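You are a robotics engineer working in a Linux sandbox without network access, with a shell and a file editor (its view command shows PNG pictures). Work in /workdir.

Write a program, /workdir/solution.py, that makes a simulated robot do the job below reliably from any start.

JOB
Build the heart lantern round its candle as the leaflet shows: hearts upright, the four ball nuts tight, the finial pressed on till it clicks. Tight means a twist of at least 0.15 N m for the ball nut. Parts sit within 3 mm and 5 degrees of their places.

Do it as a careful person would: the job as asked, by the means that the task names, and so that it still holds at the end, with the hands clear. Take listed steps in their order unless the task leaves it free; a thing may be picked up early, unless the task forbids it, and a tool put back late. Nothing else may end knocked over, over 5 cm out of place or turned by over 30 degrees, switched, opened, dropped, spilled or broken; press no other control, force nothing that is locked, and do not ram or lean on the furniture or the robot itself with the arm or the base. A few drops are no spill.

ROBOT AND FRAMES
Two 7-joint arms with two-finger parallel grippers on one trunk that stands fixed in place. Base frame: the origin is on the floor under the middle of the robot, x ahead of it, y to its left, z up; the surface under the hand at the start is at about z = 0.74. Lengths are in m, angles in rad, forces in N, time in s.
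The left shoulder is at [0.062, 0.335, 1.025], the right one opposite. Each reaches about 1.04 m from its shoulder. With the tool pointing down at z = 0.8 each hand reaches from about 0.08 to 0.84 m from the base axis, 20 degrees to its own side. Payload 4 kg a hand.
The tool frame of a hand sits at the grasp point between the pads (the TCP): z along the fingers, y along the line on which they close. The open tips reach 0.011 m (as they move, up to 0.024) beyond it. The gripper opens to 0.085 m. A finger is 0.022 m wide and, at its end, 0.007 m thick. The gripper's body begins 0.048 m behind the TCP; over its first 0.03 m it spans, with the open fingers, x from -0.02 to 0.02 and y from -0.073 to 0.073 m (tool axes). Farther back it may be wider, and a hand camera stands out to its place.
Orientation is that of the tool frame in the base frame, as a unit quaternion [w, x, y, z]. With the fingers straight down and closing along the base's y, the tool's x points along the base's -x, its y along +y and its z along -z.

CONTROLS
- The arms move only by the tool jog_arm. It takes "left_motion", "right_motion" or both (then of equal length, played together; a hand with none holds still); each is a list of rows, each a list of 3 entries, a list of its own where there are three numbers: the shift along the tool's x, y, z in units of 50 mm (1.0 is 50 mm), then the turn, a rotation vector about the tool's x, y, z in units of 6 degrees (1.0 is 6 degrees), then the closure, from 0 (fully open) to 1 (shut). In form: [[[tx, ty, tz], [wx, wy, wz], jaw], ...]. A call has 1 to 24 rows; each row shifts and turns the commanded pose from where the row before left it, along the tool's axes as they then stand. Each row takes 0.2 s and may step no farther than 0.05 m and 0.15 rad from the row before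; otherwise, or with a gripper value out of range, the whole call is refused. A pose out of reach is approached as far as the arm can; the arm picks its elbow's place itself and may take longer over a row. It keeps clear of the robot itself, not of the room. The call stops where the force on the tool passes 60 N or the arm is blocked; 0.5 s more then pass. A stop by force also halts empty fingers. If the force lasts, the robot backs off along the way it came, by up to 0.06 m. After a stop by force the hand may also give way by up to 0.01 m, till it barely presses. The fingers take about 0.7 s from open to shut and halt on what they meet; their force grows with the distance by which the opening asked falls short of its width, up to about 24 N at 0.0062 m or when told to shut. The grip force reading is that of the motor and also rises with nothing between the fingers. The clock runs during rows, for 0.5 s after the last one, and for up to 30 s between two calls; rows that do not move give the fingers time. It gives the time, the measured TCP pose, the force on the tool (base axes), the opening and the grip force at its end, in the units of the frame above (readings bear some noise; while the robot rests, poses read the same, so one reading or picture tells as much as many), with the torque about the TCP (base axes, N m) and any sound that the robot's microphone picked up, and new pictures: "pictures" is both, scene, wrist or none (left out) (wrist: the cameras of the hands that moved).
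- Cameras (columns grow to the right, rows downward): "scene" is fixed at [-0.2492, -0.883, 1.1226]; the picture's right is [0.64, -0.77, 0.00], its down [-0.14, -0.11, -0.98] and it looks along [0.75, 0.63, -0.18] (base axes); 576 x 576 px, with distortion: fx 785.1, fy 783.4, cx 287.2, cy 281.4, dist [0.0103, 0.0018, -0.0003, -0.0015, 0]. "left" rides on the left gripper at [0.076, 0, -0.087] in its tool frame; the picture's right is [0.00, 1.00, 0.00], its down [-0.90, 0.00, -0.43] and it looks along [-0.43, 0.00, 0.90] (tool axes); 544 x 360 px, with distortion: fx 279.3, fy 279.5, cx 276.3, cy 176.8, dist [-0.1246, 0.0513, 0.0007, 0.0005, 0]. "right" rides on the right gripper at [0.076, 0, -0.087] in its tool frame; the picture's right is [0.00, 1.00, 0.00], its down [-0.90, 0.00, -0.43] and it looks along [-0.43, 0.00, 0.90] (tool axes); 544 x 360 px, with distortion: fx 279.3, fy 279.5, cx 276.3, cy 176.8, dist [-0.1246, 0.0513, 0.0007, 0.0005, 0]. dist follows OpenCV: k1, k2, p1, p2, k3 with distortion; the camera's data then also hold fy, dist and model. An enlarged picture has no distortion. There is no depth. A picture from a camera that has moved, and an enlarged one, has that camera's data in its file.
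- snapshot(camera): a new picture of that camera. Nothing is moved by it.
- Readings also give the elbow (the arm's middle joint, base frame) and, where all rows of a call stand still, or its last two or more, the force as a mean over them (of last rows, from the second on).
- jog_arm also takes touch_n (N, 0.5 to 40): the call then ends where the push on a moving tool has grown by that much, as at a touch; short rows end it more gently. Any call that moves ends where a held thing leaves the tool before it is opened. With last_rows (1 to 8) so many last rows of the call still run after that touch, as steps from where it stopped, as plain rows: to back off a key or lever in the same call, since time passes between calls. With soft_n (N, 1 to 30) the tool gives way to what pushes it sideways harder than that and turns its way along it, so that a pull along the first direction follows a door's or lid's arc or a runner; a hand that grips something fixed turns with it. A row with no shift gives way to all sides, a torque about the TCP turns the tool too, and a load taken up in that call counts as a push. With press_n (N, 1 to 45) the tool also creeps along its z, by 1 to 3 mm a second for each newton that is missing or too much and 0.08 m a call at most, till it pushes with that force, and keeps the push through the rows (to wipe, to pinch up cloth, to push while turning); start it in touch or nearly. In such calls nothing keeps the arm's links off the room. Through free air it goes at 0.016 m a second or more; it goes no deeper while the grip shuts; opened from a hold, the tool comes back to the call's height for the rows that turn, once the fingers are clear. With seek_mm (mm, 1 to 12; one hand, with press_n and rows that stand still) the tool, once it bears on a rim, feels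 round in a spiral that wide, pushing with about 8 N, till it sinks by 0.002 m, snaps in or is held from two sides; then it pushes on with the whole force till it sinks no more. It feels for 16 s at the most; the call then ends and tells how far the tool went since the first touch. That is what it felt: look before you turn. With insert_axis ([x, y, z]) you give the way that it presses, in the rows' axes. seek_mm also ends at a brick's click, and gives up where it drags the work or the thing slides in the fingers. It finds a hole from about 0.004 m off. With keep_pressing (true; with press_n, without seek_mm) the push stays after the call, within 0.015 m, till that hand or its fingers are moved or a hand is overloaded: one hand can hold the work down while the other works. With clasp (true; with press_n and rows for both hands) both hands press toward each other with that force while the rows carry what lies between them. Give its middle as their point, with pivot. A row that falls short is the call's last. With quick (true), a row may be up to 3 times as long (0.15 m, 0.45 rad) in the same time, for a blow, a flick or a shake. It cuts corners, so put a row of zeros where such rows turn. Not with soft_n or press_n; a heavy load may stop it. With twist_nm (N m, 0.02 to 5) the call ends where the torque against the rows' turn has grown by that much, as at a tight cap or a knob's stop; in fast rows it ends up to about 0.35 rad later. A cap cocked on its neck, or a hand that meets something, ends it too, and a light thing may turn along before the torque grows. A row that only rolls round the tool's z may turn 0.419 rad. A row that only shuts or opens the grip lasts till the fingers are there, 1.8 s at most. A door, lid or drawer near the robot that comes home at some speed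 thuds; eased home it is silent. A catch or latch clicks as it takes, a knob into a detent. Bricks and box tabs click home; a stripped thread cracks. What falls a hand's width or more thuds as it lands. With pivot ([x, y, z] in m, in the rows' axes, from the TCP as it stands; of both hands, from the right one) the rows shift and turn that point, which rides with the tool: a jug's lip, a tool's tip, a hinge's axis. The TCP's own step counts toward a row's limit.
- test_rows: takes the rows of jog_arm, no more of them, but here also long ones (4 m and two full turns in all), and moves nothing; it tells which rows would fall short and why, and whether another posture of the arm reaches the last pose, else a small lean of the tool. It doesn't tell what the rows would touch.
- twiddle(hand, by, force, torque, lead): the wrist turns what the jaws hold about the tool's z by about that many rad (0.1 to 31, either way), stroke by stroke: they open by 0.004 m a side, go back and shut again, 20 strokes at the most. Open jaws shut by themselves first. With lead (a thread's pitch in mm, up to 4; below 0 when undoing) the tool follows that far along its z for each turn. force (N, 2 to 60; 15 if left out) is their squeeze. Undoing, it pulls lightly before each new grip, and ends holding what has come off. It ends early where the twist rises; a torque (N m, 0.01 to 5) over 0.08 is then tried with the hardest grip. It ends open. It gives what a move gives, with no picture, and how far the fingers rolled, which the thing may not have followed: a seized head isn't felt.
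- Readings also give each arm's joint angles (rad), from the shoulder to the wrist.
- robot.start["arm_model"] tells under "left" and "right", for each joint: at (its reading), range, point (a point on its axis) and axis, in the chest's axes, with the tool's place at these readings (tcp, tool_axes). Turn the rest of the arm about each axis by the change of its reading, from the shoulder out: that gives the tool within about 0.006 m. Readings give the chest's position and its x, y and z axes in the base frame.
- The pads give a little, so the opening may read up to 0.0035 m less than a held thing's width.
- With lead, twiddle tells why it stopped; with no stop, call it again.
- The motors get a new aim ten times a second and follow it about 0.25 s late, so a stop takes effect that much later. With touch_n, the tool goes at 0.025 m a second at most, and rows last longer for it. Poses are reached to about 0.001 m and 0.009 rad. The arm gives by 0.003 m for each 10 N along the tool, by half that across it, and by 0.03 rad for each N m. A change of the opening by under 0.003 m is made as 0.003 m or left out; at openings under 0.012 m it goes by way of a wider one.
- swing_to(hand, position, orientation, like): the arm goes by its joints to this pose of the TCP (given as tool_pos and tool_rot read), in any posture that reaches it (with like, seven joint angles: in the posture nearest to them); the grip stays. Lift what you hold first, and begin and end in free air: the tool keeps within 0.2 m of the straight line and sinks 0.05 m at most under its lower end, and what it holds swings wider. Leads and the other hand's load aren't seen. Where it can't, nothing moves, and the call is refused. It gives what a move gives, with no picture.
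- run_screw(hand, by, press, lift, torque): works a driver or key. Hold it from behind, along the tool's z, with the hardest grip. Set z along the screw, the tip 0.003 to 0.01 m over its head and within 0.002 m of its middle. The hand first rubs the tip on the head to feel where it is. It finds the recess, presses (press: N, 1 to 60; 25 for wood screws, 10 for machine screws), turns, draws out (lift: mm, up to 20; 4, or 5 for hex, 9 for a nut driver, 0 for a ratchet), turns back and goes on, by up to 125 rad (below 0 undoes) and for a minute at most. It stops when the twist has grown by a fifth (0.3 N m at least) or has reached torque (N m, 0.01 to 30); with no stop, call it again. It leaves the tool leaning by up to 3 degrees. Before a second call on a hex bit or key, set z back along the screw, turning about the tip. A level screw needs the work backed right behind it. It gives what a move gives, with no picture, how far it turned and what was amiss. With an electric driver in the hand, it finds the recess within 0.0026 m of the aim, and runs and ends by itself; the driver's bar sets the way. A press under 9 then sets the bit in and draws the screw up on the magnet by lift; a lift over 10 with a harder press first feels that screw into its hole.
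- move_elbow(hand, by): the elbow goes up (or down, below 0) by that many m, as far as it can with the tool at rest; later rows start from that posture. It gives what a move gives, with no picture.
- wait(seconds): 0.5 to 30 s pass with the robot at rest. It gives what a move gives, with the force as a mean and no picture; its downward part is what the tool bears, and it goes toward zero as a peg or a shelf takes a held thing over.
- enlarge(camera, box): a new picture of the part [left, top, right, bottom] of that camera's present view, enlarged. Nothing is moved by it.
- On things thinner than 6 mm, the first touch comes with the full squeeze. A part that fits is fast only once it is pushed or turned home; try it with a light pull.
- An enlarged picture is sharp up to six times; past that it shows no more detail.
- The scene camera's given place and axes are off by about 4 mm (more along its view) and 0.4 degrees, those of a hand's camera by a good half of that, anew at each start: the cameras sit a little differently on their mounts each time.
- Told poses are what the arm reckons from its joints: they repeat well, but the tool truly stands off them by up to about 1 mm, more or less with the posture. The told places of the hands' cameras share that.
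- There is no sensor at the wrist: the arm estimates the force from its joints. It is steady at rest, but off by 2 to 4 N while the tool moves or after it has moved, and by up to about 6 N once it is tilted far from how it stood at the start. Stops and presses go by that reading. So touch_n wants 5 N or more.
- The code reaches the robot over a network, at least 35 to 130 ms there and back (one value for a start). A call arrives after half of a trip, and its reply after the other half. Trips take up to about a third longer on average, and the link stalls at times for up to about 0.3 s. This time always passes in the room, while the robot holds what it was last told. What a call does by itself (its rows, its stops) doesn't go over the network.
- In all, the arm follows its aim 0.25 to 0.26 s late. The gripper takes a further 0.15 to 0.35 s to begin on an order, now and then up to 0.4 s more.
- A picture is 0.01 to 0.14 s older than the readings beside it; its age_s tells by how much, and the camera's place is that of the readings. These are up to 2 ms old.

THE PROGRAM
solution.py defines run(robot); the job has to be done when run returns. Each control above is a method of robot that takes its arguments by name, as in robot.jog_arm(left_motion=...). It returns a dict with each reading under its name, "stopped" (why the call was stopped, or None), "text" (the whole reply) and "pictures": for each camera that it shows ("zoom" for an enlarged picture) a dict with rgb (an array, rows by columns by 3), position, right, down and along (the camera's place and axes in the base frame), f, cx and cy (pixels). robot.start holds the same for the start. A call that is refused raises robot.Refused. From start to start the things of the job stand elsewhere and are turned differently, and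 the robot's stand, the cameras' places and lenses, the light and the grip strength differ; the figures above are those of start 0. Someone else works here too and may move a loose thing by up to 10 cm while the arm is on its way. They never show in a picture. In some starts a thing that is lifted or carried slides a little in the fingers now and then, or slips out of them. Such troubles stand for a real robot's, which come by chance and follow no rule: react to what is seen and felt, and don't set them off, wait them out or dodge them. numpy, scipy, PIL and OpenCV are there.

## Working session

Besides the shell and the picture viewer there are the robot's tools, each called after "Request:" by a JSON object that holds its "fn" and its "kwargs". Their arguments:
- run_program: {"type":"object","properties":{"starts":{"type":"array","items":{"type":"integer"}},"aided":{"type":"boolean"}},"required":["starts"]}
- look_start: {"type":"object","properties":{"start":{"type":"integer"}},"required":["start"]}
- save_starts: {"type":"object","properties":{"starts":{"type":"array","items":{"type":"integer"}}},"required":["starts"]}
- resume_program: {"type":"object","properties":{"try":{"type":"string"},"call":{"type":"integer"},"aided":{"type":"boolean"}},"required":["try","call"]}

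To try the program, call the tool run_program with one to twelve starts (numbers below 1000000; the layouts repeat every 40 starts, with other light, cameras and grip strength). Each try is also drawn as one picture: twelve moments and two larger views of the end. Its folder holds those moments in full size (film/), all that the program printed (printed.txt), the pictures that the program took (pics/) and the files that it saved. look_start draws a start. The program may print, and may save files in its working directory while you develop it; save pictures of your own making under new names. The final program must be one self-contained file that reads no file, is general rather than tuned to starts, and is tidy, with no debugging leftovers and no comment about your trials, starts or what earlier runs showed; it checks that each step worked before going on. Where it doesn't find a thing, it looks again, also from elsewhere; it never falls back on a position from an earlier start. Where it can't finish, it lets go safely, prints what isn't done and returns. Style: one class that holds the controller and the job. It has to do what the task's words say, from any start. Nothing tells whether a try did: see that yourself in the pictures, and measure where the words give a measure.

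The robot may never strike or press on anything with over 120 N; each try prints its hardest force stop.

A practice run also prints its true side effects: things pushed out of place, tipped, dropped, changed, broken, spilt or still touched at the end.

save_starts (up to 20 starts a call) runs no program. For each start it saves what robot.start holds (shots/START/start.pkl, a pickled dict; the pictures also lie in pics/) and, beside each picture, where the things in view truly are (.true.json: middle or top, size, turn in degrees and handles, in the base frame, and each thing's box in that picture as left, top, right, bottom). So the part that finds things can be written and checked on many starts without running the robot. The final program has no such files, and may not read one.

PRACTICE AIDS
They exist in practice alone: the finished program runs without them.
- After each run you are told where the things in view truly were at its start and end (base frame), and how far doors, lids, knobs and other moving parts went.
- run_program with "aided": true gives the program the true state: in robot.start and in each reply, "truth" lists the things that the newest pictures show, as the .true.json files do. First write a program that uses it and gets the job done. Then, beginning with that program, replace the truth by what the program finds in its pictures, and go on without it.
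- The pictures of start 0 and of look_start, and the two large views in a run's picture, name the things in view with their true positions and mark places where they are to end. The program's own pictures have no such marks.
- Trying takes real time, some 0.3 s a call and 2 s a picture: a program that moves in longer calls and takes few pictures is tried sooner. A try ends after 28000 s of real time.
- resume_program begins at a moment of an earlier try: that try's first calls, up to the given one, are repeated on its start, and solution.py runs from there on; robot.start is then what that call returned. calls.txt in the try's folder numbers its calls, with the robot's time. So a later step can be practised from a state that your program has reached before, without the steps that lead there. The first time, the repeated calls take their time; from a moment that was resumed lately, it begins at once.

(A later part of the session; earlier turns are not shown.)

```bash
cd /workdir && cat src/75_panel.py src/80_top.py src/90_run.py
```

```text
    # ------------------------------------------------------------ a fallen panel

    def rim_plan(self, panel):
        """The best way to take a fallen panel by its rim: (hand, hold), or None if no part of it stands free."""
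        options, body = [], self.body(RIM_OPENING)
        for (x, z), swing in product(RIM, ALL_ROUND - np.pi):
            if abs(x + 32 * np.sin(swing)) < 50.5 and abs(z - 64 + 32 * np.cos(swing)) < 64:
                continue
            for flip, lean, hand in product((0, np.pi), (0, 15 * DEG, 30 * DEG), HANDS):
                hold = rim_hold(x, z, swing, flip, np.copysign(lean, -panel.pose[2, 1]))
                pose = panel.pose @ hold
                if pose[2, 2] < -0.2 and all(self.reaches(hand, near) for near in (
                        pose, backed(pose, 0.05), raised(pose, 0.09))):
                    options.append((self.strain(hand, pose) + 0.3 * lean + 0.1 * abs(swing) + 0.2 * (hand == "right"),
                                    hand, hold))
        best = (np.inf, None)
        for cost, hand, hold in sorted(options, key=lambda option: option[0]):
            if cost < best[0]:
                room = self.clearance([backed(panel.pose @ hold, way) for way in (0, 0.025, 0.05)], body, [panel], 0.01)
                if room > 0.004 and cost + 50 * (0.01 - room) < best[0]:
                    best = (cost + 50 * (0.01 - room), (hand, hold))
        return best[1]

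    def way_to_edge(self, panel):
        """Poses in which a fallen panel slides round all that stands about, till it juts over the table's front edge.
        It turns away from tall things, where the open hand has room."""
        cell, middle, flat = 0.01, middle_of(panel.kind, panel.pose)[:3, 3], abs(panel.pose[2, 1]) > 0.995
        xs, ys = self.front + 0.016 + np.arange(-9, 55) * cell, middle[1] + span(0.55, cell)
        yaws = span(110 * DEG * flat, 10 * DEG)
        points, taken = lattice(xs, ys, TABLE + np.array([0.012, 0.034, 0.06])), 0
        for without, weight in (([panel], 0.3), ([panel, *self.all("nut", "finial")], 5)):
            room = np.min([distance(points, *obstacle) for obstacle in self.obstacles(without)[1:]], 0)
            room = room.reshape(len(xs), -1, 3)
            taken += weight * ((room < 0.002) + 0.05 * np.clip(1 - room / 0.02, 0, 1)).sum(-1)
        face, toll = (apply(panel.pose, skin(panel.kind)) - middle) / cell, []
        for yaw in yaws:
            shape = np.zeros((19, 19))
            cv2.fillConvexPoly(shape, cv2.convexHull(np.int32(np.rint(apply(frame(yaw=yaw), face)[:, 1::-1] + 9))), 1)
            toll.append(np.maximum(cv2.filter2D(taken, -1, shape)[9:], 0) + 0.01)
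        toll, moves = np.array(toll), lattice(*[(-1, 0, 1)] * 3)
        turning = 4 + 1.2 * np.maximum(10 - distance_transform_edt(room[..., 2] > 0.002)[9:], 0)
        lengths = np.hypot(moves[:, 1], moves[:, 2]).reshape(3, 3, 3)
        cost = np.full(toll.shape, 1e9)
        cost[:, 0, abs(ys) < 0.3] = toll[:, 0, abs(ys) < 0.3]
        for _ in range(90):
            slid, turned = (grey_erosion(cost, structure=-part, mode="nearest") for part in (lengths[:1], lengths))
            cost = np.minimum(cost, np.minimum(slid, turned + turning) + toll)
        cost, way = np.pad(cost, 1, constant_values=np.inf), []
        a, x, y = len(yaws) // 2, abs(xs[9:] - middle[0]).argmin(), len(ys) // 2
        for _ in range(12 if flat else 6):
            onward = (cost[a:a + 3, x:x + 3, y:y + 3] + lengths).ravel() + turning[x, y] * abs(moves[:, 0])
            a, x, y = moves[onward.argmin()] + (a, x, y)
            way.append(frame([xs[x + 9], ys[y], middle[2]], yaw=yaws[a]) @ frame(-middle) @ panel.pose)
        return way

    def press_plan(self, hand, panel, changes, width):
        """Where fingers so wide apart best press on a fallen panel, and through how many of the changes
        of its pose the hand then has room."""
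        face, body, options = middle_of(panel.kind, panel.pose), self.body(width), []
        places = lattice([0], [0], (-0.051, 0.051)) if width else lattice(span(0.025, 0.025), [0], span(0.025, 0.025))
        for point, yaw in product(apply(face, places), QUARTERS[1::2] if width else ALL_ROUND[::2]):
            pose = downward(point + tip_reach(width) * UP, yaw_of(face) + yaw)
            poses = [self.leaned(hand, raised(pose, 0.04))] + [
                self.leaned(hand, raised(change @ pose, 0.012)) for change in [np.eye(4), *changes]]
            rooms = np.array([self.clearance([pose], body, [panel], 0.012) for pose in poses])
            count = int(np.cumprod(rooms > 0.005).sum())
            strain = max(self.strain(hand, pose) for pose in (poses[1], poses[count - 1]))
            options.append((0.1 * count + 40 * rooms[:count].min(initial=0.012) * (count > 2) - 9 * (count < 3) - strain
                            - 5 * (apart(pose, face) + pose[2, 3]) + 3 * pose[0, 3], pose, count - 2))
        return max(options, key=lambda option: option[0])[1:]

    def drag(self, panel):
        """Presses on a fallen panel and slides it some way toward the table's front edge: with shut fingers
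        on its middle or, if it has to turn, with open fingers on two of its corners."""
        way = self.way_to_edge(panel)
        for thing in self.all("nut", "finial"):
            if min(distance(apply(thing.pose, skin(thing.kind)), pose, *PANEL).min() for pose in way) < 0.01:
                self.put_aside(thing)
        changes = [pose @ inverse(panel.pose) for pose in way]
        straight = int(np.cumprod([abs(yaw_of(change)) < DEG for change in changes]).sum())
        hand = self.free_hand(middle_of(panel.kind, panel.pose)[:2, 3])
        width, force = OPENING, 14
        pose, count = self.press_plan(hand, panel, changes, width)
        if count <= straight:
            width, force = 0, 8
            pose, count = self.press_plan(hand, panel, changes[:straight or 3], width)
        if count < 1:
            raise Stuck("there is no room to slide a fallen panel")
        self.jaw[hand] = 1 - width / OPENING
        self.travel(hand, raised(pose, 0.04))
        self.feel(hand, self.leaned(hand, raised(pose, -0.02)), 6)
        self.follow(hand, [self.aim[hand]], rest=3, press_n=force)
        path = [self.aim[hand]] + [self.leaned(hand, change @ self.aim[hand]) for change in changes[:count]]
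        self.follow(hand, [blend(a, b, part) for a, b in zip(path, path[1:]) for part in (0.5, 1)], press_n=force)
        self.move(hand, raised(self.aim[hand], 0.04))
        panel.pose = way[count - 1]
        self.recover(panel)
        if apart(*(middle_of(panel.kind, pose) for pose in (panel.pose, way[count - 1]))) > 0.02:
            self.recover(self.landmark())

    def lift_by_rim(self, panel):
        """Slides a fallen panel till part of its rim stands free, and lifts it by that."""
        for _ in range(12):
            if plan := self.rim_plan(panel):
                break
            self.drag(panel)
        else:
            raise Stuck("a fallen panel couldn't be got at")
        hand, hold = plan
        pose = panel.pose @ hold
        self.use(hand)
        self.jaw[hand] = 1 - RIM_OPENING / OPENING
        self.travel(hand, backed(pose, 0.05))
        if self.feel(hand, pose) > 0.005:
            self.move(hand, backed(pose, 0.05))
            panel.lost = True
            raise Trouble("the fingers didn't get round a fallen panel")
        self.set_jaw(hand, 0)
        panel.grip, self.held[hand] = inverse(settled(panel.kind, hold)), panel
        self.move(hand, raised(pose, 0.09), step=0.006)

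    def walk_round(self, hand):
        """Stands the held panel on an edge; the fingers open a little and slide on round its rim, toward its top."""
        panel = self.held[hand]
        hold = inverse(panel.grip)
        swing, flip = np.arctan2(-hold[0, 2], -hold[2, 2]), np.pi * (hold[1, 1] < 0)
        side, quarter = np.sign(swing), int(np.ceil(abs(swing) / (90 * DEG) - 0.56))
        x, z, swing, height = ((0, 91, 0, 64), (26, 104, 45, 50.5), (26, 24, 135, 64))[quarter]
        stance = frame(height * MM * UP, turn([0, -side * quarter * np.pi / 2, 0])) @ frame(-0.064 * UP)
        onward = rim_hold(side * x, z, side * swing * DEG, flip)
        goal = self.spreads(panel, stance, [hold], [onward], hand=hand)[0]
        self.carry(hand, raised(goal, 0.025))
        self.feel(hand, raised(goal, -0.015) @ hold, 5)
        self.set_jaw(hand, 0.016)
        self.move(hand, raised(goal @ hold, max((goal @ (onward - hold))[2, 3], 0)), step=0.006)
        self.move(hand, goal @ onward, step=0.008, rest=1)
        self.set_jaw(hand, 0)
        panel.grip = inverse(settled(panel.kind, inverse(goal) @ self.look(hand).tool))
        if quarter == 0:
            self.inspect(hand, slides=(0.5, 15, 2))
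        panel.pose = goal
        self.move(hand, raised(self.aim[hand], 0.03), step=0.01)

    # ------------------------------------------------------------ the nuts

    def round_views(self, nut):
        """Three tool poses round a nut from which the left hand sees it."""
        place = nut.pose[:3, 3] + 0.07 * UP
        way = place - self.shoulder["left"]
        return [downward(place, np.arctan2(way[1], way[0]) + np.pi + swing) for swing in (-2.1, 0, 2.1)]

    def find_hole(self, views, middles):
        """The direction in which a nut's hole faces, or None if none of the pictures shows it."""
        ways, sums, counts = ball(1000, 1500), 0, 0
        rings = np.array([[disc(radius, 9, count=8) @ align(UP, way).T for radius in (1.6, 5.2)] for way in ways])
        for view, middle in zip(views, middles):
            sight = view.eye[:3, 3] - middle
            facing = ways @ sight > 0.3 * np.linalg.norm(sight)
            pixels = self.project(view, middle + rings)
            red = map_coordinates(self.layers(view, "any")[0], pixels.T[::-1], order=1, mode="nearest").T
            sums += facing * (1 - red[:, 0].mean(1) / np.maximum(np.quantile(red[:, 1], 0.2, axis=1), 1))
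            counts += facing
        darkness = sums / np.maximum(counts, 1) + 0.03 * counts
        return ways[darkness.argmax()] if darkness.max() > 0.42 else None

    def examine(self, nut):
        """Looks at a nut from three sides and notes how it lies."""
        poses = self.round_views(nut)
        room = self.clearance(poses, self.body(0.04), [nut])
        if room < 0.02 or not all(self.reaches("left", pose) for pose in poses):
            self.put_aside(nut)
        self.use("left")
        self.jaw["left"], views, middles = 1 - 0.04 / OPENING, [], []
        for pose in self.round_views(nut):
            self.approach("left", pose)
            if not views:
                self.spot("left", nut, 0.028)
            views.append(self.spot("left", nut, 0.006))
            middles.append(nut.pose[:3, 3])
        hole, middle = self.find_hole(views, middles), np.mean(middles, 0)
        lie = STANCES["nut"] if hole is None else frame(yaw=np.arctan2(hole[1], hole[0])) @ tipped(np.arccos(-hole[2]))
        nut.pose = frame([*middle[:2], self.surface(middle)]) @ lie

    def stand_up(self, nut):
        """Brings a nut to stand on its flat. It falls onto it from under 35 degrees, and else rolls hole up."""
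        for _ in range(10):
            self.examine(nut)
            tilt = tilt_of(nut.pose)
            if tilt < DEG:
                return
            step = min(tilt, 102 * DEG) if tilt < 133 * DEG else tilt - 112 * DEG
            hold = (frame(rotation=turn([0, tilt, 0])) @ downward([0, 0, 0], np.pi, -0.56 * step)
                    @ frame([0.0009 * step, 0, 0.0037 - tip_reach(0.024)]))
            self.turn_over(nut, tipped(tilt), raised(tipped(tilt - step), 0.002), [hold])
        raise Stuck("a nut couldn't be stood on its flat")

    def twist(self, hand, by, torque):
        """Turns the nut between the fingers; gives how far, and whether the twist rose to the torque."""
        reply = self.call("twiddle", hand=hand, by=by, force=15, torque=torque, lead=1.0)
        self.aim[hand], self.jaw[hand] = self.tool(hand), 1 - self.width(hand) / OPENING
        return reply.get("fingers rolled", 0), "rose to the torque" in (reply["stopped"] or "")

    def find_stud(self, hand, seat):
        """Where the nut's middle has to go, from a close picture of its stud."""
        pose = raised(self.one("base").pose @ seat, -0.009)
        view = self.look_at(hand, apply(pose, OUTLINES["stud"][0][0][0]))
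        pose, share = self.fit([view], OUTLINES["stud"], pose, (2, 2, 0, 0, 0, 0), reach=0.003)
        if share < 0.45:
            raise Trouble("a stud isn't where it should be")
        return apply(pose, 0.009 * UP)

    def set_on_stud(self, hand, seat):
        """Sets the held nut on the end of its stud; gives the nut's pose once it is run down."""
        base, nut = self.one("base"), self.held[hand]
        goal = min((base.pose @ seat @ frame(yaw=yaw) for yaw in ALL_ROUND),
                   key=lambda goal: abs(self.posture(hand, goal @ inverse(nut.grip))[6] + 1.2))
        for _ in range(4):
            self.carry(hand, raised(goal, 0.033))
            self.spot(hand, self.landmark())
            goal[:3, 3] = self.find_stud(hand, seat)
            home = self.steer(hand, goal, self.line_up(hand, goal, 0.033), (0.018, 0.013, 0.01), 0.0005)
            self.feel(hand, raised(home, -0.003), 5)
            pose = self.inspect(hand)
            if apart(pose, goal) < 0.0025 and 0.002 < (pose - goal)[2, 3] < 0.01:
                return frame([*pose[:2, 3], goal[2, 3]])
            self.move(hand, raised(home, 0.02), step=0.005)
        raise Trouble("a nut couldn't be set on its stud")

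    def run_down(self, hand, nut, goal):
        """Turns a nut till it bears on the roof; the hand is set on it afresh between the spells of turning."""
        turned = 0
        for by in (6, 13, 13, 8, 4, 4, 4, 4):
            rolled, rose = self.twist(hand, by, 0.06)
            turned, self.held[hand] = turned + rolled, None
            if rose and turned > 25:
                return self.release(hand, 0.04)
            rest = max(0.0058 - turned * MM / (2 * np.pi), 0)
            if self.width(hand) < 0.02:
                self.release(hand, 0.04)
                nut.pose = raised(goal, rest)
                self.spot(hand, nut, 0.004)
            hold = pinch(0.009, 0.024, yaw_of(self.tool(hand)) + np.pi, 0)
            self.move(hand, raised(goal @ hold, rest / 2), step=0.006)
        self.release(hand, 0.04)
        raise Stuck("a nut didn't run down its stud")

    def fit_nut(self, corner):
        """Runs the nearest loose nut down the stud at a corner."""
        base, hand = self.one("base"), "left"
        nut = min((nut for nut in self.all("nut") if not nut.built), key=lambda nut: apart(nut.pose, base.pose))
        seat = frame([*np.array(CORNERS[corner]) * MM, 0.165])
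        self.stand_up(nut)
        self.stage(nut, STANCES["nut"], NUT_HOLDS, 0.33)
        self.take(hand, nut, [base.pose @ seat @ frame(yaw=yaw) for yaw in ALL_ROUND], NUT_HOLDS)
        self.run_down(hand, nut, self.set_on_stud(hand, seat))
        self.build_in(nut, seat)

    def tighten(self, corner):
        """Tightens a nut while the other hand holds the lantern by the opposite one."""
        nut, opposite = self.seated("nut", corner), self.seated("nut", corner - 2)
        hand = "left" if nut.pose[1, 3] > opposite.pose[1, 3] else "right"
        helper, outward = OTHER[hand], np.pi / 2 if hand == "left" else -np.pi / 2
        self.use(helper)
        self.grasp(helper, opposite, [opposite.pose], [pinch(0.009, 0.024, outward + swing, 25 * DEG)
                                                       for swing in (0, -0.3, 0.3)])
        self.grasp(hand, nut, [nut.pose], NUT_HOLDS)
        tight = any(self.twist(hand, 1.5, torque)[1] for torque in (0.22, 0.22, 0.19, 0.17))
        self.release(hand)
        self.release(helper)
        if not tight:
            raise Trouble("a nut didn't come tight")

    # ------------------------------------------------------------ the finial

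    def meeting(self, thing, holds):
        """A pose for a thing, low over the table, at which both hands have reach and room for their holds."""
        across = holds[1][:3, 2] - holds[0][:3, 2]
        level, options = align(across, [0, 1, 0]), []
        for y, z, roll, pitch in product(span(0.24, 0.06), (0.84, 0.88, 0.93, 1.0, 1.06), (-0.17, 0, 0.17), ALL_ROUND):
            pose = frame(rotation=turn([roll, 0, 0]) @ turn([0, pitch, 0]) @ level)
            pose[:3, 3] = [max(self.front + 0.13, 0.52), y, z] - apply(pose, holds[1][:3, 3])
            tools = [pose @ hold for hold in holds]
            if max(tool[2, 2] for tool in tools) < 0.1 and all(map(self.reaches, HANDS, tools)):
                options.append((2 * z + 0.2 * abs(roll) + sum(tool[2, 2] for tool in tools) / 4
                                + sum(map(self.strain, HANDS, tools)), pose))
        for _, pose in sorted(options, key=lambda option: option[0]):
            if (self.clearance([pose], skin(thing.kind), [thing]) > 0.02
                    and not any(self.cramp(thing, pose, hold) for hold in holds)):
                return pose
        raise Stuck(f"there is no room to hand over the {thing.kind}")

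    def hand_over(self, finial):
        """The left hand takes the finial by its lobes and offers its faces to the right hand."""
        giver = frame(rotation=STANCES["finial"][:3, :3].T) @ pinch(0.007, 0.035, -np.pi / 2, 0)
        taker = downward([0, 0, 0.006], np.pi)
        place = self.meeting(finial, (giver, taker))
        self.stage(finial, STANCES["finial"], [giver])
        self.take("left", finial, [place], [giver])
        self.carry("left", place)
        pose = self.inspect("left", more=[(FINIAL, "any", 0)]) @ frame([0, 0.001, 0]) @ taker
        self.jaw["right"] = 1 - 0.028 / OPENING
        self.travel("right", pose @ frame(-0.04 * UP))
        if self.feel("right", pose) > 0.003 or abs(self.set_jaw("right", 0) - 0.013) > 0.003:
            self.release("right", 0.028)
            raise Trouble("the finial couldn't be handed over")
        grip = inverse(self.tool("right")) @ self.tool("left") @ finial.grip
        self.release("left")
        finial.grip, self.held["right"] = frame(grip[:3, 3] * [1, 0, 1], taker[:3, :3].T), finial

    def fit_finial(self):
        """Sets the finial in the roof, its heart along the red panels, and presses till it clicks."""
        base, finial, hand = self.one("base"), self.one("finial"), "right"
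        if self.held[hand] is not finial:
            self.hand_over(finial)
        self.use(hand)
        seat = min((frame([0, 0, 0.211], yaw=yaw) for yaw in QUARTERS[1::2]),
                   key=lambda seat: self.strain(hand, base.pose @ seat @ inverse(finial.grip)))
        self.sounds = ""
        self.insert(hand, seat, 0.01, 6)
        for force in (18, 26, 32, 38, 45, 45):
            self.follow(hand, [self.aim[hand]], rest=9, press_n=force)
            if clicked := "snap" in self.sounds or "click" in self.sounds:
                break
        self.move(hand, raised(self.aim[hand], 0.002))
        self.release(hand, 0.03)
        if not clicked:
            raise Stuck("the finial didn't click")

    # ------------------------------------------------------------ the whole job

    def steps(self):
        """The leaflet's steps that are still to do, in their order: name, method and arguments."""
        steps = [("finding the parts", self.survey), ("the base", self.place_base), ("the cup", self.fit_cup),
                 ("the candle", self.fit_candle),
                 *((f"post {k + 1}", self.fit_post, k) for k in range(4)),
                 *((f"red panel {k + 1}", self.fit_panel, "red", 2 * k + 1) for k in range(2)),
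                 *((f"pink panel {k + 1}", self.fit_panel, "pink", 2 * k) for k in range(2)),
                 ("the roof", self.fit_roof),
                 *((f"nut {k + 1}", self.fit_nut, k) for k in range(4)),
                 *((f"tightening nut {k + 1}", self.tighten, k) for k in range(4)),
                 ("the finial", self.fit_finial)]
        return [step for step in steps if step[0] not in self.done]

    def advance(self):
        self.step, method, *arguments = self.steps()[0]
        if not any(thing.built == self.step for thing in self.things):
            method(*arguments)
        self.done.append(self.step)

    def regroup(self):
        """After trouble: lets go of what is built in, puts small things back and finds what was lost."""
        for hand, thing in self.held.items():
            if thing and (thing.built or thing.kind == "base"):
                self.release(hand)
            elif thing and (thing.kind in ("cup", "candle", "nut") or (hand, thing.kind) == ("left", "finial")
                            or thing.kind == "post" and fallen("post", thing.pose)):
                self.set_down(hand, thing.pose)
        for thing in self.things:
            if thing.lost:
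                self.recover(thing)

    def attempt(self, action):
        """Does something, afresh after each trouble; gives the last trouble if it can't be done."""
        patience, trouble = 6, None
        while patience > 0:
            try:
                if trouble:
                    self.regroup()
                return action()
            except Stuck as error:
                return error
            except (Trouble, self.robot.Refused) as error:
                patience, trouble = patience - (0.25 if isinstance(error, Slip) else 1), error
        return trouble

    def withdraw(self):
        """Puts down what the hands still hold and takes them clear."""
        for hand, thing in self.held.items():
            if thing and thing.built:
                self.release(hand)
            elif thing:
                self.use(hand)
                goal = thing.pose
                if not self.reaches(hand, goal @ inverse(thing.grip)):
                    goal = frame(rotation=(self.aim[hand] @ thing.grip)[:3, :3])
                    foot = apply(goal, skin(thing.kind))[:, 2].min()
                    goal = next(self.free_places(thing, hand)) @ raised(goal, -foot)
                self.set_down(hand, goal)
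        for hand in HANDS:
            self.park(hand)

    def build(self):
        while self.steps():
            if trouble := self.attempt(self.advance):
                print(f"Stopped because {trouble}. Not done: {', '.join(name for name, *_ in self.steps())}.")
                break
        else:
            print("The lantern is built.")
        self.attempt(self.withdraw)


def run(robot):
    LanternBuilder(robot).build()
```

```bash
cd /workdir && sed -n 1,30p src/40_vision.py && cat dev.py x_storm.py x_c.py x_r.py && cat t52.py && ls runs/052_start300 runs/052_start306
```

```text
    # ------------------------------------------------------------ pictures

    def view_of(self, hand, picture):
        axes = np.column_stack([picture["right"], picture["down"], picture["along"]])
        told = frame(picture["position"], Rotation.from_matrix(axes).as_matrix())
        return SimpleNamespace(
            hand=hand, rgb=np.asarray(picture["rgb"], np.float32), told=told, eye=told @ self.mount[hand],
            tool=told @ inverse(CAMERA), width=self.width(hand), layers={},
            focus=np.array([picture["f"], picture.get("fy", picture["f"])]),
            middle=np.array([picture["cx"], picture["cy"]]), bend=np.array(picture.get("dist", [0] * 5)))

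    def heed(self, view):
        """A picture tells the tool's place more finely than the readings; the aim is drawn toward it."""
        hand = view.hand
        self.seen[hand] = view.tool
        self.bias[hand] = view.tool[:3, 3] - self.reading[hand + "_tool_pos"]
        shift, spin = gap(self.aim[hand], view.tool)
        self.aim[hand] = blend(self.aim[hand], view.tool, 1 if shift > 1.5 * MM or spin > DEG else 0.3)
        return view

    def look(self, hand):
        return self.heed(self.view_of(hand, self.call("snapshot", camera=hand)["pictures"][hand]))

    def look_at(self, hand, points, margin=0.006):
        """A picture of the hand's camera, enlarged round the points."""
        whole = self.view_of(hand, self.robot.start["pictures"][hand])
        eye = self.tool(hand) @ CAMERA @ self.mount[hand]
        size = np.array(whole.rgb.shape[1::-1])
        around = np.vstack([points + margin * way for way in (*np.eye(3), *-np.eye(3))])
import pickle, time, os, sys, traceback
np.set_printoptions(suppress=True, linewidth=200)
def brief(T): return f"({T[0,3]*1e3:.1f},{T[1,3]*1e3:.1f},{T[2,3]*1e3:.1f}) y{np.degrees(yaw_of(T)):.1f} t{np.degrees(min(tilt_of(T),np.pi-tilt_of(T))):.1f}"
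class Dev(LanternBuilder):
    ncall=0; nfit=0; npic=0; verbose=True; draw=True; maxtr=14; maxt=2500
    def __init__(s,robot,resume=None):
        s.t0=time.time(); Dev.me=s
        if resume:
            s.__dict__.update(pickle.load(open('/workdir/runs/%s/ckpt_%s.pkl'%tuple(resume.split('/')),'rb'))); s.robot=robot
            robot.start['pictures']=s.pics0; s.t0=time.time(); s.npic=0; s.__dict__.setdefault('bias',{h:np.zeros(3) for h in HANDS})
            s.wall=s.fixtures[1][0][1,3]; s.chest=frame(s.reading['chest position'],np.array(s.reading['chest axes']).T); s.__dict__.setdefault('seen',dict(s.aim)); s.__dict__.setdefault('shunned',[]); s.__dict__.setdefault('sounds',''); s.ntr=0
            for t in s.things:
                if not hasattr(t,'on'): t.on=s.one('base') if t.built else None
                if not hasattr(t,'lost'): t.lost=False; t.built|=t.kind=='base' and hasattr(s,'site')
        else:
            LanternBuilder.__init__(s,robot); s.pics0=robot.start['pictures']
            s.tag='%d'%(abs(hash(tuple(robot.start['right_tool_pos'])))%1000)
    def save(s,name,quiet=False):
        d={k:v for k,v in s.__dict__.items() if k!='robot'}
        pickle.dump(d,open(f'ckpt_{name}.pkl','wb')); line=f'== CKPT {name} call {s.ncall} t {s.reading["t"]} real {time.time()-s.t0:.0f}'
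        s.log(line,not quiet)
    def log(s,line,loud=True):
        open('log.txt','a').write(line+'\n')
        if loud: print(line)
    def call(s,control,**a):
        try: r=LanternBuilder.call(s,control,**a)
        except s.robot.Refused as e: s.log(f'  REFUSED {control} {str(e)[:200]}'); raise
        s.ncall+=1
        if control in('snapshot','enlarge'): s.npic+=1; return r
        h=a.get('hand') or ('left' if 'left_motion' in a else 'right')
        ex={k:v for k,v in r.items() if k not in('text','pictures','t','stopped','truth') and not k.startswith(('left_','right_','chest','stopped')) and 'joints allow' not in k and not k.startswith(('hardest press','stops so far'))}
        opt={k:(round(v,3) if isinstance(v,float) else v) for k,v in a.items() if not k.endswith('motion') and k not in('hand','insert_axis','pivot','position','orientation','like')}
        ex={k:v for k,v in ex.items() if not(control=='move_elbow' and 'out of reach' in k)}
        loud=s.verbose is True or ex or (r['stopped'] and 'as much as was asked' not in r['stopped']) or (s.verbose and 'touch_n' in a and s.held[h])
        if control=='twiddle' and not s.verbose: loud=False
        s.log(' '.join(map(str,[f"  #{s.ncall} t{r['t']:.0f} {h[0]} {'' if control=='jog_arm' else control}",brief(s.tool(h)),'F',r[h+'_contact_force'],'Mz',r[h+'_wrist_torque'][2],'w%.1f'%(r[h+'_grip_width']*1e3),'q%.1f,%.1f'%tuple(r[h+'_joint angles'][2::4]),'E%.0f'%(1e3*(s.wall-r['left_elbow'][1])) if h=='left' and s.wall-r['left_elbow'][1]<.11 else '',opt or '',(r['stopped'] or '').replace('stopped in row','STOP').replace('the force on the tool changed by as much as was asked','touch').split('; the commanded')[0].replace(' (left hand)','').replace(' (right hand)','')[:200],ex or ''])),loud)
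        return r
    def view_of(s,hand,picture):
        v=LanternBuilder.view_of(s,hand,picture); v.n=s.ncall; v.npic=s.npic; return v
    def fit(s,views,outlines,pose,play,pivot=None,reach=0.004,covers=(),**k):
        out=LanternBuilder.fit(s,views,outlines,pose,play,pivot,reach,covers,**k); s.nfit+=1
        bare=[{k:x for k,x in vars(v).items() if k not in('rgb','layers')} for v in views]
        with open('fits.pkl','ab') as f: pickle.dump(dict(n=s.nfit,views=bare,outlines=outlines,pose=pose,play=play,pivot=pivot,reach=reach,covers=covers,out=out),f)
        who=sys._getframe(1).f_code.co_name.replace('<genexpr>','sight')
        d=inverse(frame(pose[:3,3]))@out[0]
        s.log(f'  fit{s.nfit} {who} #{s.ncall} {brief(out[0])} d {np.round(d[:3,3]*1e3,1)} q{out[1]:.2f}',s.verbose or out[1]<0.5)
        if s.draw:
            ims=[]
            for v in views[-2:]:
                im=cv2.resize(v.rgb[:,:,::-1].astype(np.uint8),None,fx=1.5,fy=1.5,interpolation=cv2.INTER_CUBIC)
                rows=s.edges(v,outlines,out[0],0.001,covers)
                for P,r in zip(s.project(v,apply(out[0],rows[:,:3])),rows):
                    ok=r[8]>5 and abs((P-r[5:7])@r[3:5])*r[7]<max(.0005,.8*r[7])
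                    cv2.circle(im,tuple(np.int32(((P+.5)*1.5-.5)*16)),12,(0,255,0) if ok else (255,0,255),-1,cv2.LINE_AA,4)
                ims.append(im[:536])
            cv2.imwrite(f'fit{s.nfit:03d}_{who}.jpg',np.hstack(ims),[1,88])
        return out
    def recover(s,thing):
        a=thing.pose; n=s.ncall; LanternBuilder.recover(s,thing); s.log(f'  RECOVERED {thing.kind} #{n}-{s.ncall} {brief(a)} -> {brief(thing.pose)}')
    def locate(s,views,kind,*a):
        out=LanternBuilder.locate(s,views,kind,*a); s.log(f'  locate {kind} {out[0]:.2f} {brief(out[1])}',s.verbose and len(views)>1); return out
    def regroup(s):
        s.ntr=getattr(s,'ntr',0)+1
        if s.ntr>s.maxtr or s.reading['t']>s.maxt: raise Stuck('dev cap')
        s.call('snapshot',camera='scene'); s.npic+=0; s.save(f'trouble{s.ntr}',quiet=True); LanternBuilder.regroup(s)
    goal=None
    def enter_grooves(s,hand,goal):
        s.goal=goal; s.log(f'  GROOVES {brief(goal)} vs base {np.round((inverse(s.one("base").pose@s.held[hand].seat)@goal)[:2,3]*1e3,2)} {np.degrees(yaw_of(inverse(s.one("base").pose@s.held[hand].seat)@goal)):.2f}',False)
        try: out=LanternBuilder.enter_grooves(s,hand,goal)
        finally: s.goal=None
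        if out is None: s.log(f'  CAUGHT #{s.ncall}'); s.scene(goal[:3,3]+.1*UP,.12)
        return out
    def look(s,hand):
        v=LanternBuilder.look(s,hand)
        if s.goal is not None:
            d=inverse(s.goal)@v.tool@s.held[hand].grip; s.log(f'  MISS {np.round(d[:3,3]*1e3,2)} rot {np.round(np.degrees(turn_of(d)),2)}',False)
        return v
    def sight(s,hand,*a,**k):
        g=s.held[hand].grip; out=LanternBuilder.sight(s,hand,*a,**k); d=gap(g,out[0])
        s.log(f'  SIGHT #{s.ncall} {s.held[hand].kind} {np.round((out[0]-g)[:3,3]*1e3,1)} {np.degrees(d[1]):.1f}deg q{out[1]:.2f}',d[0]>.005)
        return out
    def examine(s,nut):
        LanternBuilder.examine(s,nut); s.log(f'  EXAMINE #{s.ncall} {brief(nut.pose)} tilt {np.degrees(tilt_of(nut.pose)):.0f}',tilt_of(nut.pose)>.1)
    def scene(s,point,half):
        v=LanternBuilder.view_of(s,'left',s.pics0['scene']); u=s.project(v,np.array(point),v.told); r=half*v.focus[0]/apply(inverse(v.told),point)[2]
        return s.call('enlarge',camera='scene',box=[int(np.clip(x,0,576)) for x in(u[0]-r,u[1]-r,u[0]+r,u[1]+r)])
    def truth(s,name,r=None): return [t for t in (r or s.reading).get('truth',[]) if t['name'].endswith(name)]
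def _init(e,*a):
    Exception.__init__(e,*a); s=Dev.me; s.log(f'  TROUBLE #{s.ncall} {a[0]} | '+'>'.join([f.name for f in traceback.extract_stack()][:-1][-5:]))
Trouble.__init__=_init
NAMES=[x[0] for x in LanternBuilder.steps(SimpleNamespace(done=[],**dict.fromkeys('survey place_base fit_cup fit_candle fit_post fit_panel fit_roof fit_nut tighten fit_finial'.split())))]
def stretch(s,first,last):
    s.done=NAMES[:NAMES.index(first)]
    while last not in s.done:
        if s.attempt(s.advance):
            print('GAVE UP in',s.step); s.call('snapshot',camera='scene'); s.look('left'); s.look('right'); s.save('trouble'); return False
        s.save(s.step.replace(' ','_'),quiet=True)
    return True
def layout(s):
    p=np.r_[s.front,s.one('panel rack').pose[:2,3],s.one('post rack').pose[:2,3]]
    return int(np.argmin([np.linalg.norm(p-q) for q in np.load('/workdir/racks.npy')]))
def lay(s,hand,t,place,lean,height=0.004):
    """dev only: leans a thing over and lets it fall"""
    goal=s.take(hand,t,[place@frame(yaw=y) for y in ((0,np.pi) if t.kind in PANELS else QUARTERS)])
    s.carry(hand,raised(goal,.02)); s.move(hand,frame(goal[:3,3]+height*UP,turn(np.array(lean)*DEG)@goal[:3,:3])@inverse(t.grip),step=.01)
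    t.pose=s.aim[hand]@t.grip; s.release(hand,.05); t.lost=True; s.park(hand); s.call('snapshot',camera='scene')
def true(s,name):
    return [(np.round(np.array(t['centre'])*1e3,1).tolist(),t['yaw'],t.get('tilt')) for t in s.reading.get('truth',[]) if name in t['name']]
def mid(t): return brief(middle_of(t.kind,t.pose))
class Dropper(Dev):
    """dev only: lets a panel go on its way, to practise the recovery"""
    part=None
    def find_grooves(s,hand,side,seat):
        if s.part is not None:
            t=s.held[hand]; goal=s.one('base').pose@seat@frame([0,0,.182])@inverse(t.grip)
            over,across=s.route(hand,s.aim[hand],goal,s.body(.004,t)); n=max(1,round(s.part*len(across))); s.part=None
            s.move(hand,s.leaned(hand,over[0])); s.follow(hand,across[:n-1] or across[:1]); s.jaw[hand]=.6; s.follow(hand,across[n-1:n+1],rest=2)
            t.pose,t.lost,s.held[hand]=s.aim[hand]@t.grip,True,None; raise Trouble('dropped on purpose at '+brief(t.pose))
        return Dev.find_grooves(s,hand,side,seat)
def _recover(s,thing):
    a=thing.pose; n=s.ncall; LanternBuilder.recover(s,thing); f=(lambda p:brief(middle_of(thing.kind,p))) if thing.kind in LYING else brief
    s.log(f'  RECOVERED {thing.kind} #{n}-{s.ncall} {f(a)} -> {f(thing.pose)}')
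    if thing.kind in PANELS: s.scene(middle_of(thing.kind,thing.pose)[:3,3],.16); s.save(f'found{s.ncall}',quiet=True)
Dev.recover=_recover
def _rim(s,p):
    r=LanternBuilder.rim_plan(s,p)
    if r: T=p.pose@r[1]; s.log(f'  RIM #{s.ncall} {r[0]} tips {np.round(apply(r[1],.0244*UP)[::2]*1e3)} head {np.degrees(np.arctan2(T[1,2],T[0,2])):.0f} down {-np.degrees(np.arcsin(T[2,2])):.0f} lean {np.degrees(np.arcsin(abs(r[1][1,2]))):.0f}')
    return r
Dev.rim_plan=_rim
def _jaw(s,hand,w):
    out=LanternBuilder.set_jaw(s,hand,w)
    if sys._getframe(1).f_code.co_name in('lift_by_rim','walk_round'): s.scene(s.aim[hand][:3,3],.14); s.look(hand)
    return out
Dev.set_jaw=_jaw
def _walk(s,hand):
    p=s.held[hand]; s.scene(s.aim[hand][:3,3],.16); LanternBuilder.walk_round(s,hand); s.log(f'  STOOD #{s.ncall} {mid(p)} hold {np.round(inverse(p.grip)[:3,3]*1e3,1)}')
Dev.walk_round=_walk
class Storm(Dev):
    """dev only: lets things go on their way, to practise the recovery"""
    def travel(s,hand,goal):
        t=s.held[hand]; names=[f.name for f in traceback.extract_stack()]
        if t and s.drops.get(t.kind) and ('insert' in names or 'hand_over' in names) and apart(s.aim[hand],goal)>.1:
            part=s.drops[t.kind].pop(0)
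            if part is not None:
                over,across=s.route(hand,s.aim[hand],goal,s.body(s.width(hand),t)); n=int(np.clip(round(part*len(across)),1,len(across)-1))
                s.move(hand,s.leaned(hand,over[0])); s.follow(hand,across[:max(n-2,1)]); s.jaw[hand]=max(0,1-(s.width(hand)+.014)/OPENING); s.follow(hand,across[max(n-2,1):n+2],rest=2)
                t.pose,t.lost,s.held[hand]=s.aim[hand]@t.grip,True,None; s.scene(t.pose[:3,3]*[1,1,0]+.8*UP,.22); raise Slip(f'{t.kind} dropped on purpose at '+brief(t.pose))
        return Dev.travel(s,hand,goal)
def run(robot):
    s=Storm(robot); s.verbose=False; s.maxt=2200; s.maxtr=12
    g=np.random.default_rng(int(abs(sum(robot.start['right_tool_pos'])+3*sum(robot.start['left_tool_pos']))*1e4))
    u=lambda p:(float(np.round(g.uniform(.15,.95),2)) if g.random()<p else None)
    s.drops={'cup':[u(.85)],'candle':[u(.45)],'post':[u(.25),u(.3),u(.4),u(.4)],'roof':[u(.7)],'finial':[u(.6)]}
    print(s.drops)
    if not stretch(s,'finding the parts','the base'): return
    for name in NAMES[2:8]+['the roof','the finial']:
        if time.time()-s.t0>3000: break
        if not stretch(s,name,name):
            if name not in('the cup','the candle') or any(s.held.values()): break
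            s.things=[t for t in s.things if not t.lost]
    else: print('DONE')
    s.attempt(s.withdraw); s.save('end')
def run(robot):
    s=Dev(robot); s.verbose=False; s.maxt=3500
    if stretch(s,'finding the parts','the finial'): print('DONE')
    s.attempt(s.withdraw); s.save('end')
def run(robot):
    s=Dev(robot,resume='041_start212/trouble2'); s.verbose=False; s.maxt=3500
    print(s.attempt(lambda: LanternBuilder.regroup(s)))
    if stretch(s,'post 4','post 4'): print('DONE')
    s.attempt(s.withdraw); s.save('end')
"""replays scan/confirm on the pictures of a final run"""
import t3,sys,time,json,ck
from lantern import *
def brief(T): return f"({T[0,3]*1e3:.1f},{T[1,3]*1e3:.1f},{T[2,3]*1e3:.1f}) t{np.degrees(tilt_of(T)):.1f} head {np.degrees(np.arctan2(T[1,2],T[0,2])):.0f} roll {np.degrees(wrap(np.arctan2(T[2,0],T[2,1]),np.pi/2)):.1f}"
class Replay(LanternBuilder):
    def __init__(s,name,run,hand,width): s.__dict__.update(ck.load(name).__dict__); s.run=run; s.hand=hand; s.reading[hand+'_grip_width']=width; s.held={h:None for h in HANDS}
    def free_hand(s,p): return s.hand
    def hover(s,*a): pass
    def approach(s,*a): pass
    def look_at(s,hand,*a):
        f=f'runs/{s.run}/pics/{s.queue.pop(0):03d}_zoom'; d=json.load(open(f+'.json')); d['rgb']=cv2.imread(f+'.png')[:,:,::-1]; return s.view_of(hand,d)
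    def locate(s,views,kind,*a):
        o=LanternBuilder.locate(s,views,kind,*a); print('  locate %.2f'%o[0],brief(o[1])); return o
    def fit(s,*a,**k):
        o=LanternBuilder.fit(s,*a,**k); print('  fit %.2f'%o[1],brief(o[0])); return o
if __name__=='__main__':
  if '25' in sys.argv:
    s=Replay('044_start25/the_base','043_start25','right',.085); t=s.one('cup'); t.lost=True
    s.queue=[144,148,151]; t0=time.time(); g=s.scan(t,np.array([.48,-.03])); print(time.time()-t0)
    for p in g:
        s.queue=[154,158,162]; r=s.confirm('cup',p); print('->',None if r is None else brief(r))
  if '29' in sys.argv:
    s=Replay('044_start29/red_panel_1','043_start29','left',.035); t=s.seated('post',0); t.lost=True; t.built=None; print(brief(t.pose))
    s.queue=[302,305,308]; t0=time.time(); g=s.scan(t,t.pose[:2,3]); print(time.time()-t0)
    for p in g:
        s.queue=[292,296,299]; r=s.confirm('post',p); print('->',None if r is None else brief(r))
runs/052_start300:
calls.txt
ckpt_end.pkl
ckpt_finding_the_parts.pkl
ckpt_post_1.pkl
ckpt_post_2.pkl
ckpt_post_3.pkl
ckpt_post_4.pkl
ckpt_the_base.pkl
ckpt_the_candle.pkl
ckpt_the_cup.pkl
ckpt_the_roof.pkl
ckpt_trouble.pkl
ckpt_trouble1.pkl
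ckpt_trouble2.pkl
ckpt_trouble3.pkl
film
film.png
fit001_calibrate.jpg
fit002_calibrate.jpg
fit003_survey.jpg
fit004_survey.jpg
fit005_spot.jpg
fit006_spot.jpg
fit007_spot.jpg
fit008_spot.jpg
fit009_spot.jpg
fit010_sight.jpg
fit011_sight.jpg
fit012_spot.jpg
fit013_spot.jpg
fit014_sight.jpg
fit015_sight.jpg
fit016_spot.jpg
fit017_spot.jpg
fit018_sight.jpg
fit019_sight.jpg
fit020_spot.jpg
fit021_spot.jpg
fit022_sight.jpg
fit023_sight.jpg
fit024_spot.jpg
fit025_sight.jpg
fit026_sight.jpg
fit027_spot.jpg
fit028_sight.jpg
fit029_sight.jpg
fit030_sight.jpg
fit031_sight.jpg
fit032_sight.jpg
fit033_sight.jpg
fit034_sight.jpg
fit035_sight.jpg
fit036_sight.jpg
fit037_sight.jpg
fit038_sight.jpg
fit039_sight.jpg
fit040_spot.jpg
fit041_spot.jpg
fit042_confirm.jpg
fit043_spot.jpg
fit044_spot.jpg
fit045_sight.jpg
fit046_sight.jpg
fit047_spot.jpg
fit048_spot.jpg
fit049_sight.jpg
fit050_sight.jpg
fit051_spot.jpg
fit052_spot.jpg
fit053_confirm.jpg
fit054_spot.jpg
fit055_spot.jpg
fit056_sight.jpg
fit057_sight.jpg
fit058_spot.jpg
fits.pkl
log.txt
pics
printed.txt
solution.py

runs/052_start306:
calls.txt
ckpt_end.pkl
ckpt_finding_the_parts.pkl
ckpt_post_1.pkl
ckpt_post_2.pkl
ckpt_post_3.pkl
ckpt_post_4.pkl
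ckpt_the_base.pkl
ckpt_the_candle.pkl
ckpt_the_cup.pkl
ckpt_the_roof.pkl
ckpt_trouble.pkl
ckpt_trouble1.pkl
ckpt_trouble2.pkl
ckpt_trouble3.pkl
film
film.png
fit001_calibrate.jpg
fit002_calibrate.jpg
fit003_survey.jpg
fit004_survey.jpg
fit005_spot.jpg
fit006_spot.jpg
fit007_spot.jpg
fit008_spot.jpg
fit009_sight.jpg
fit010_mouth_side.jpg
fit011_spot.jpg
fit012_spot.jpg
fit013_sight.jpg
fit014_sight.jpg
fit015_mouth_side.jpg
fit016_spot.jpg
fit017_spot.jpg
fit018_sight.jpg
fit019_mouth_side.jpg
fit020_confirm.jpg
fit021_spot.jpg
fit022_spot.jpg
fit023_sight.jpg
fit024_sight.jpg
fit025_spot.jpg
fit026_spot.jpg
fit027_sight.jpg
fit028_sight.jpg
fit029_spot.jpg
fit030_spot.jpg
fit031_sight.jpg
fit032_sight.jpg
fit033_spot.jpg
fit034_spot.jpg
fit035_sight.jpg
fit036_sight.jpg
fit037_sight.jpg
fit038_sight.jpg
fit039_spot.jpg
fit040_spot.jpg
fit041_sight.jpg
fit042_sight.jpg
fit043_sight.jpg
fit044_sight.jpg
fit045_spot.jpg
fit046_spot.jpg
fit047_sight.jpg
fit048_sight.jpg
fit049_spot.jpg
fit050_spot.jpg
fit051_sight.jpg
fit052_sight.jpg
fit053_spot.jpg
fit054_confirm.jpg
fit055_spot.jpg
fit056_confirm.jpg
fit057_confirm.jpg
fits.pkl
log.txt
pics
printed.txt
solution.py
```

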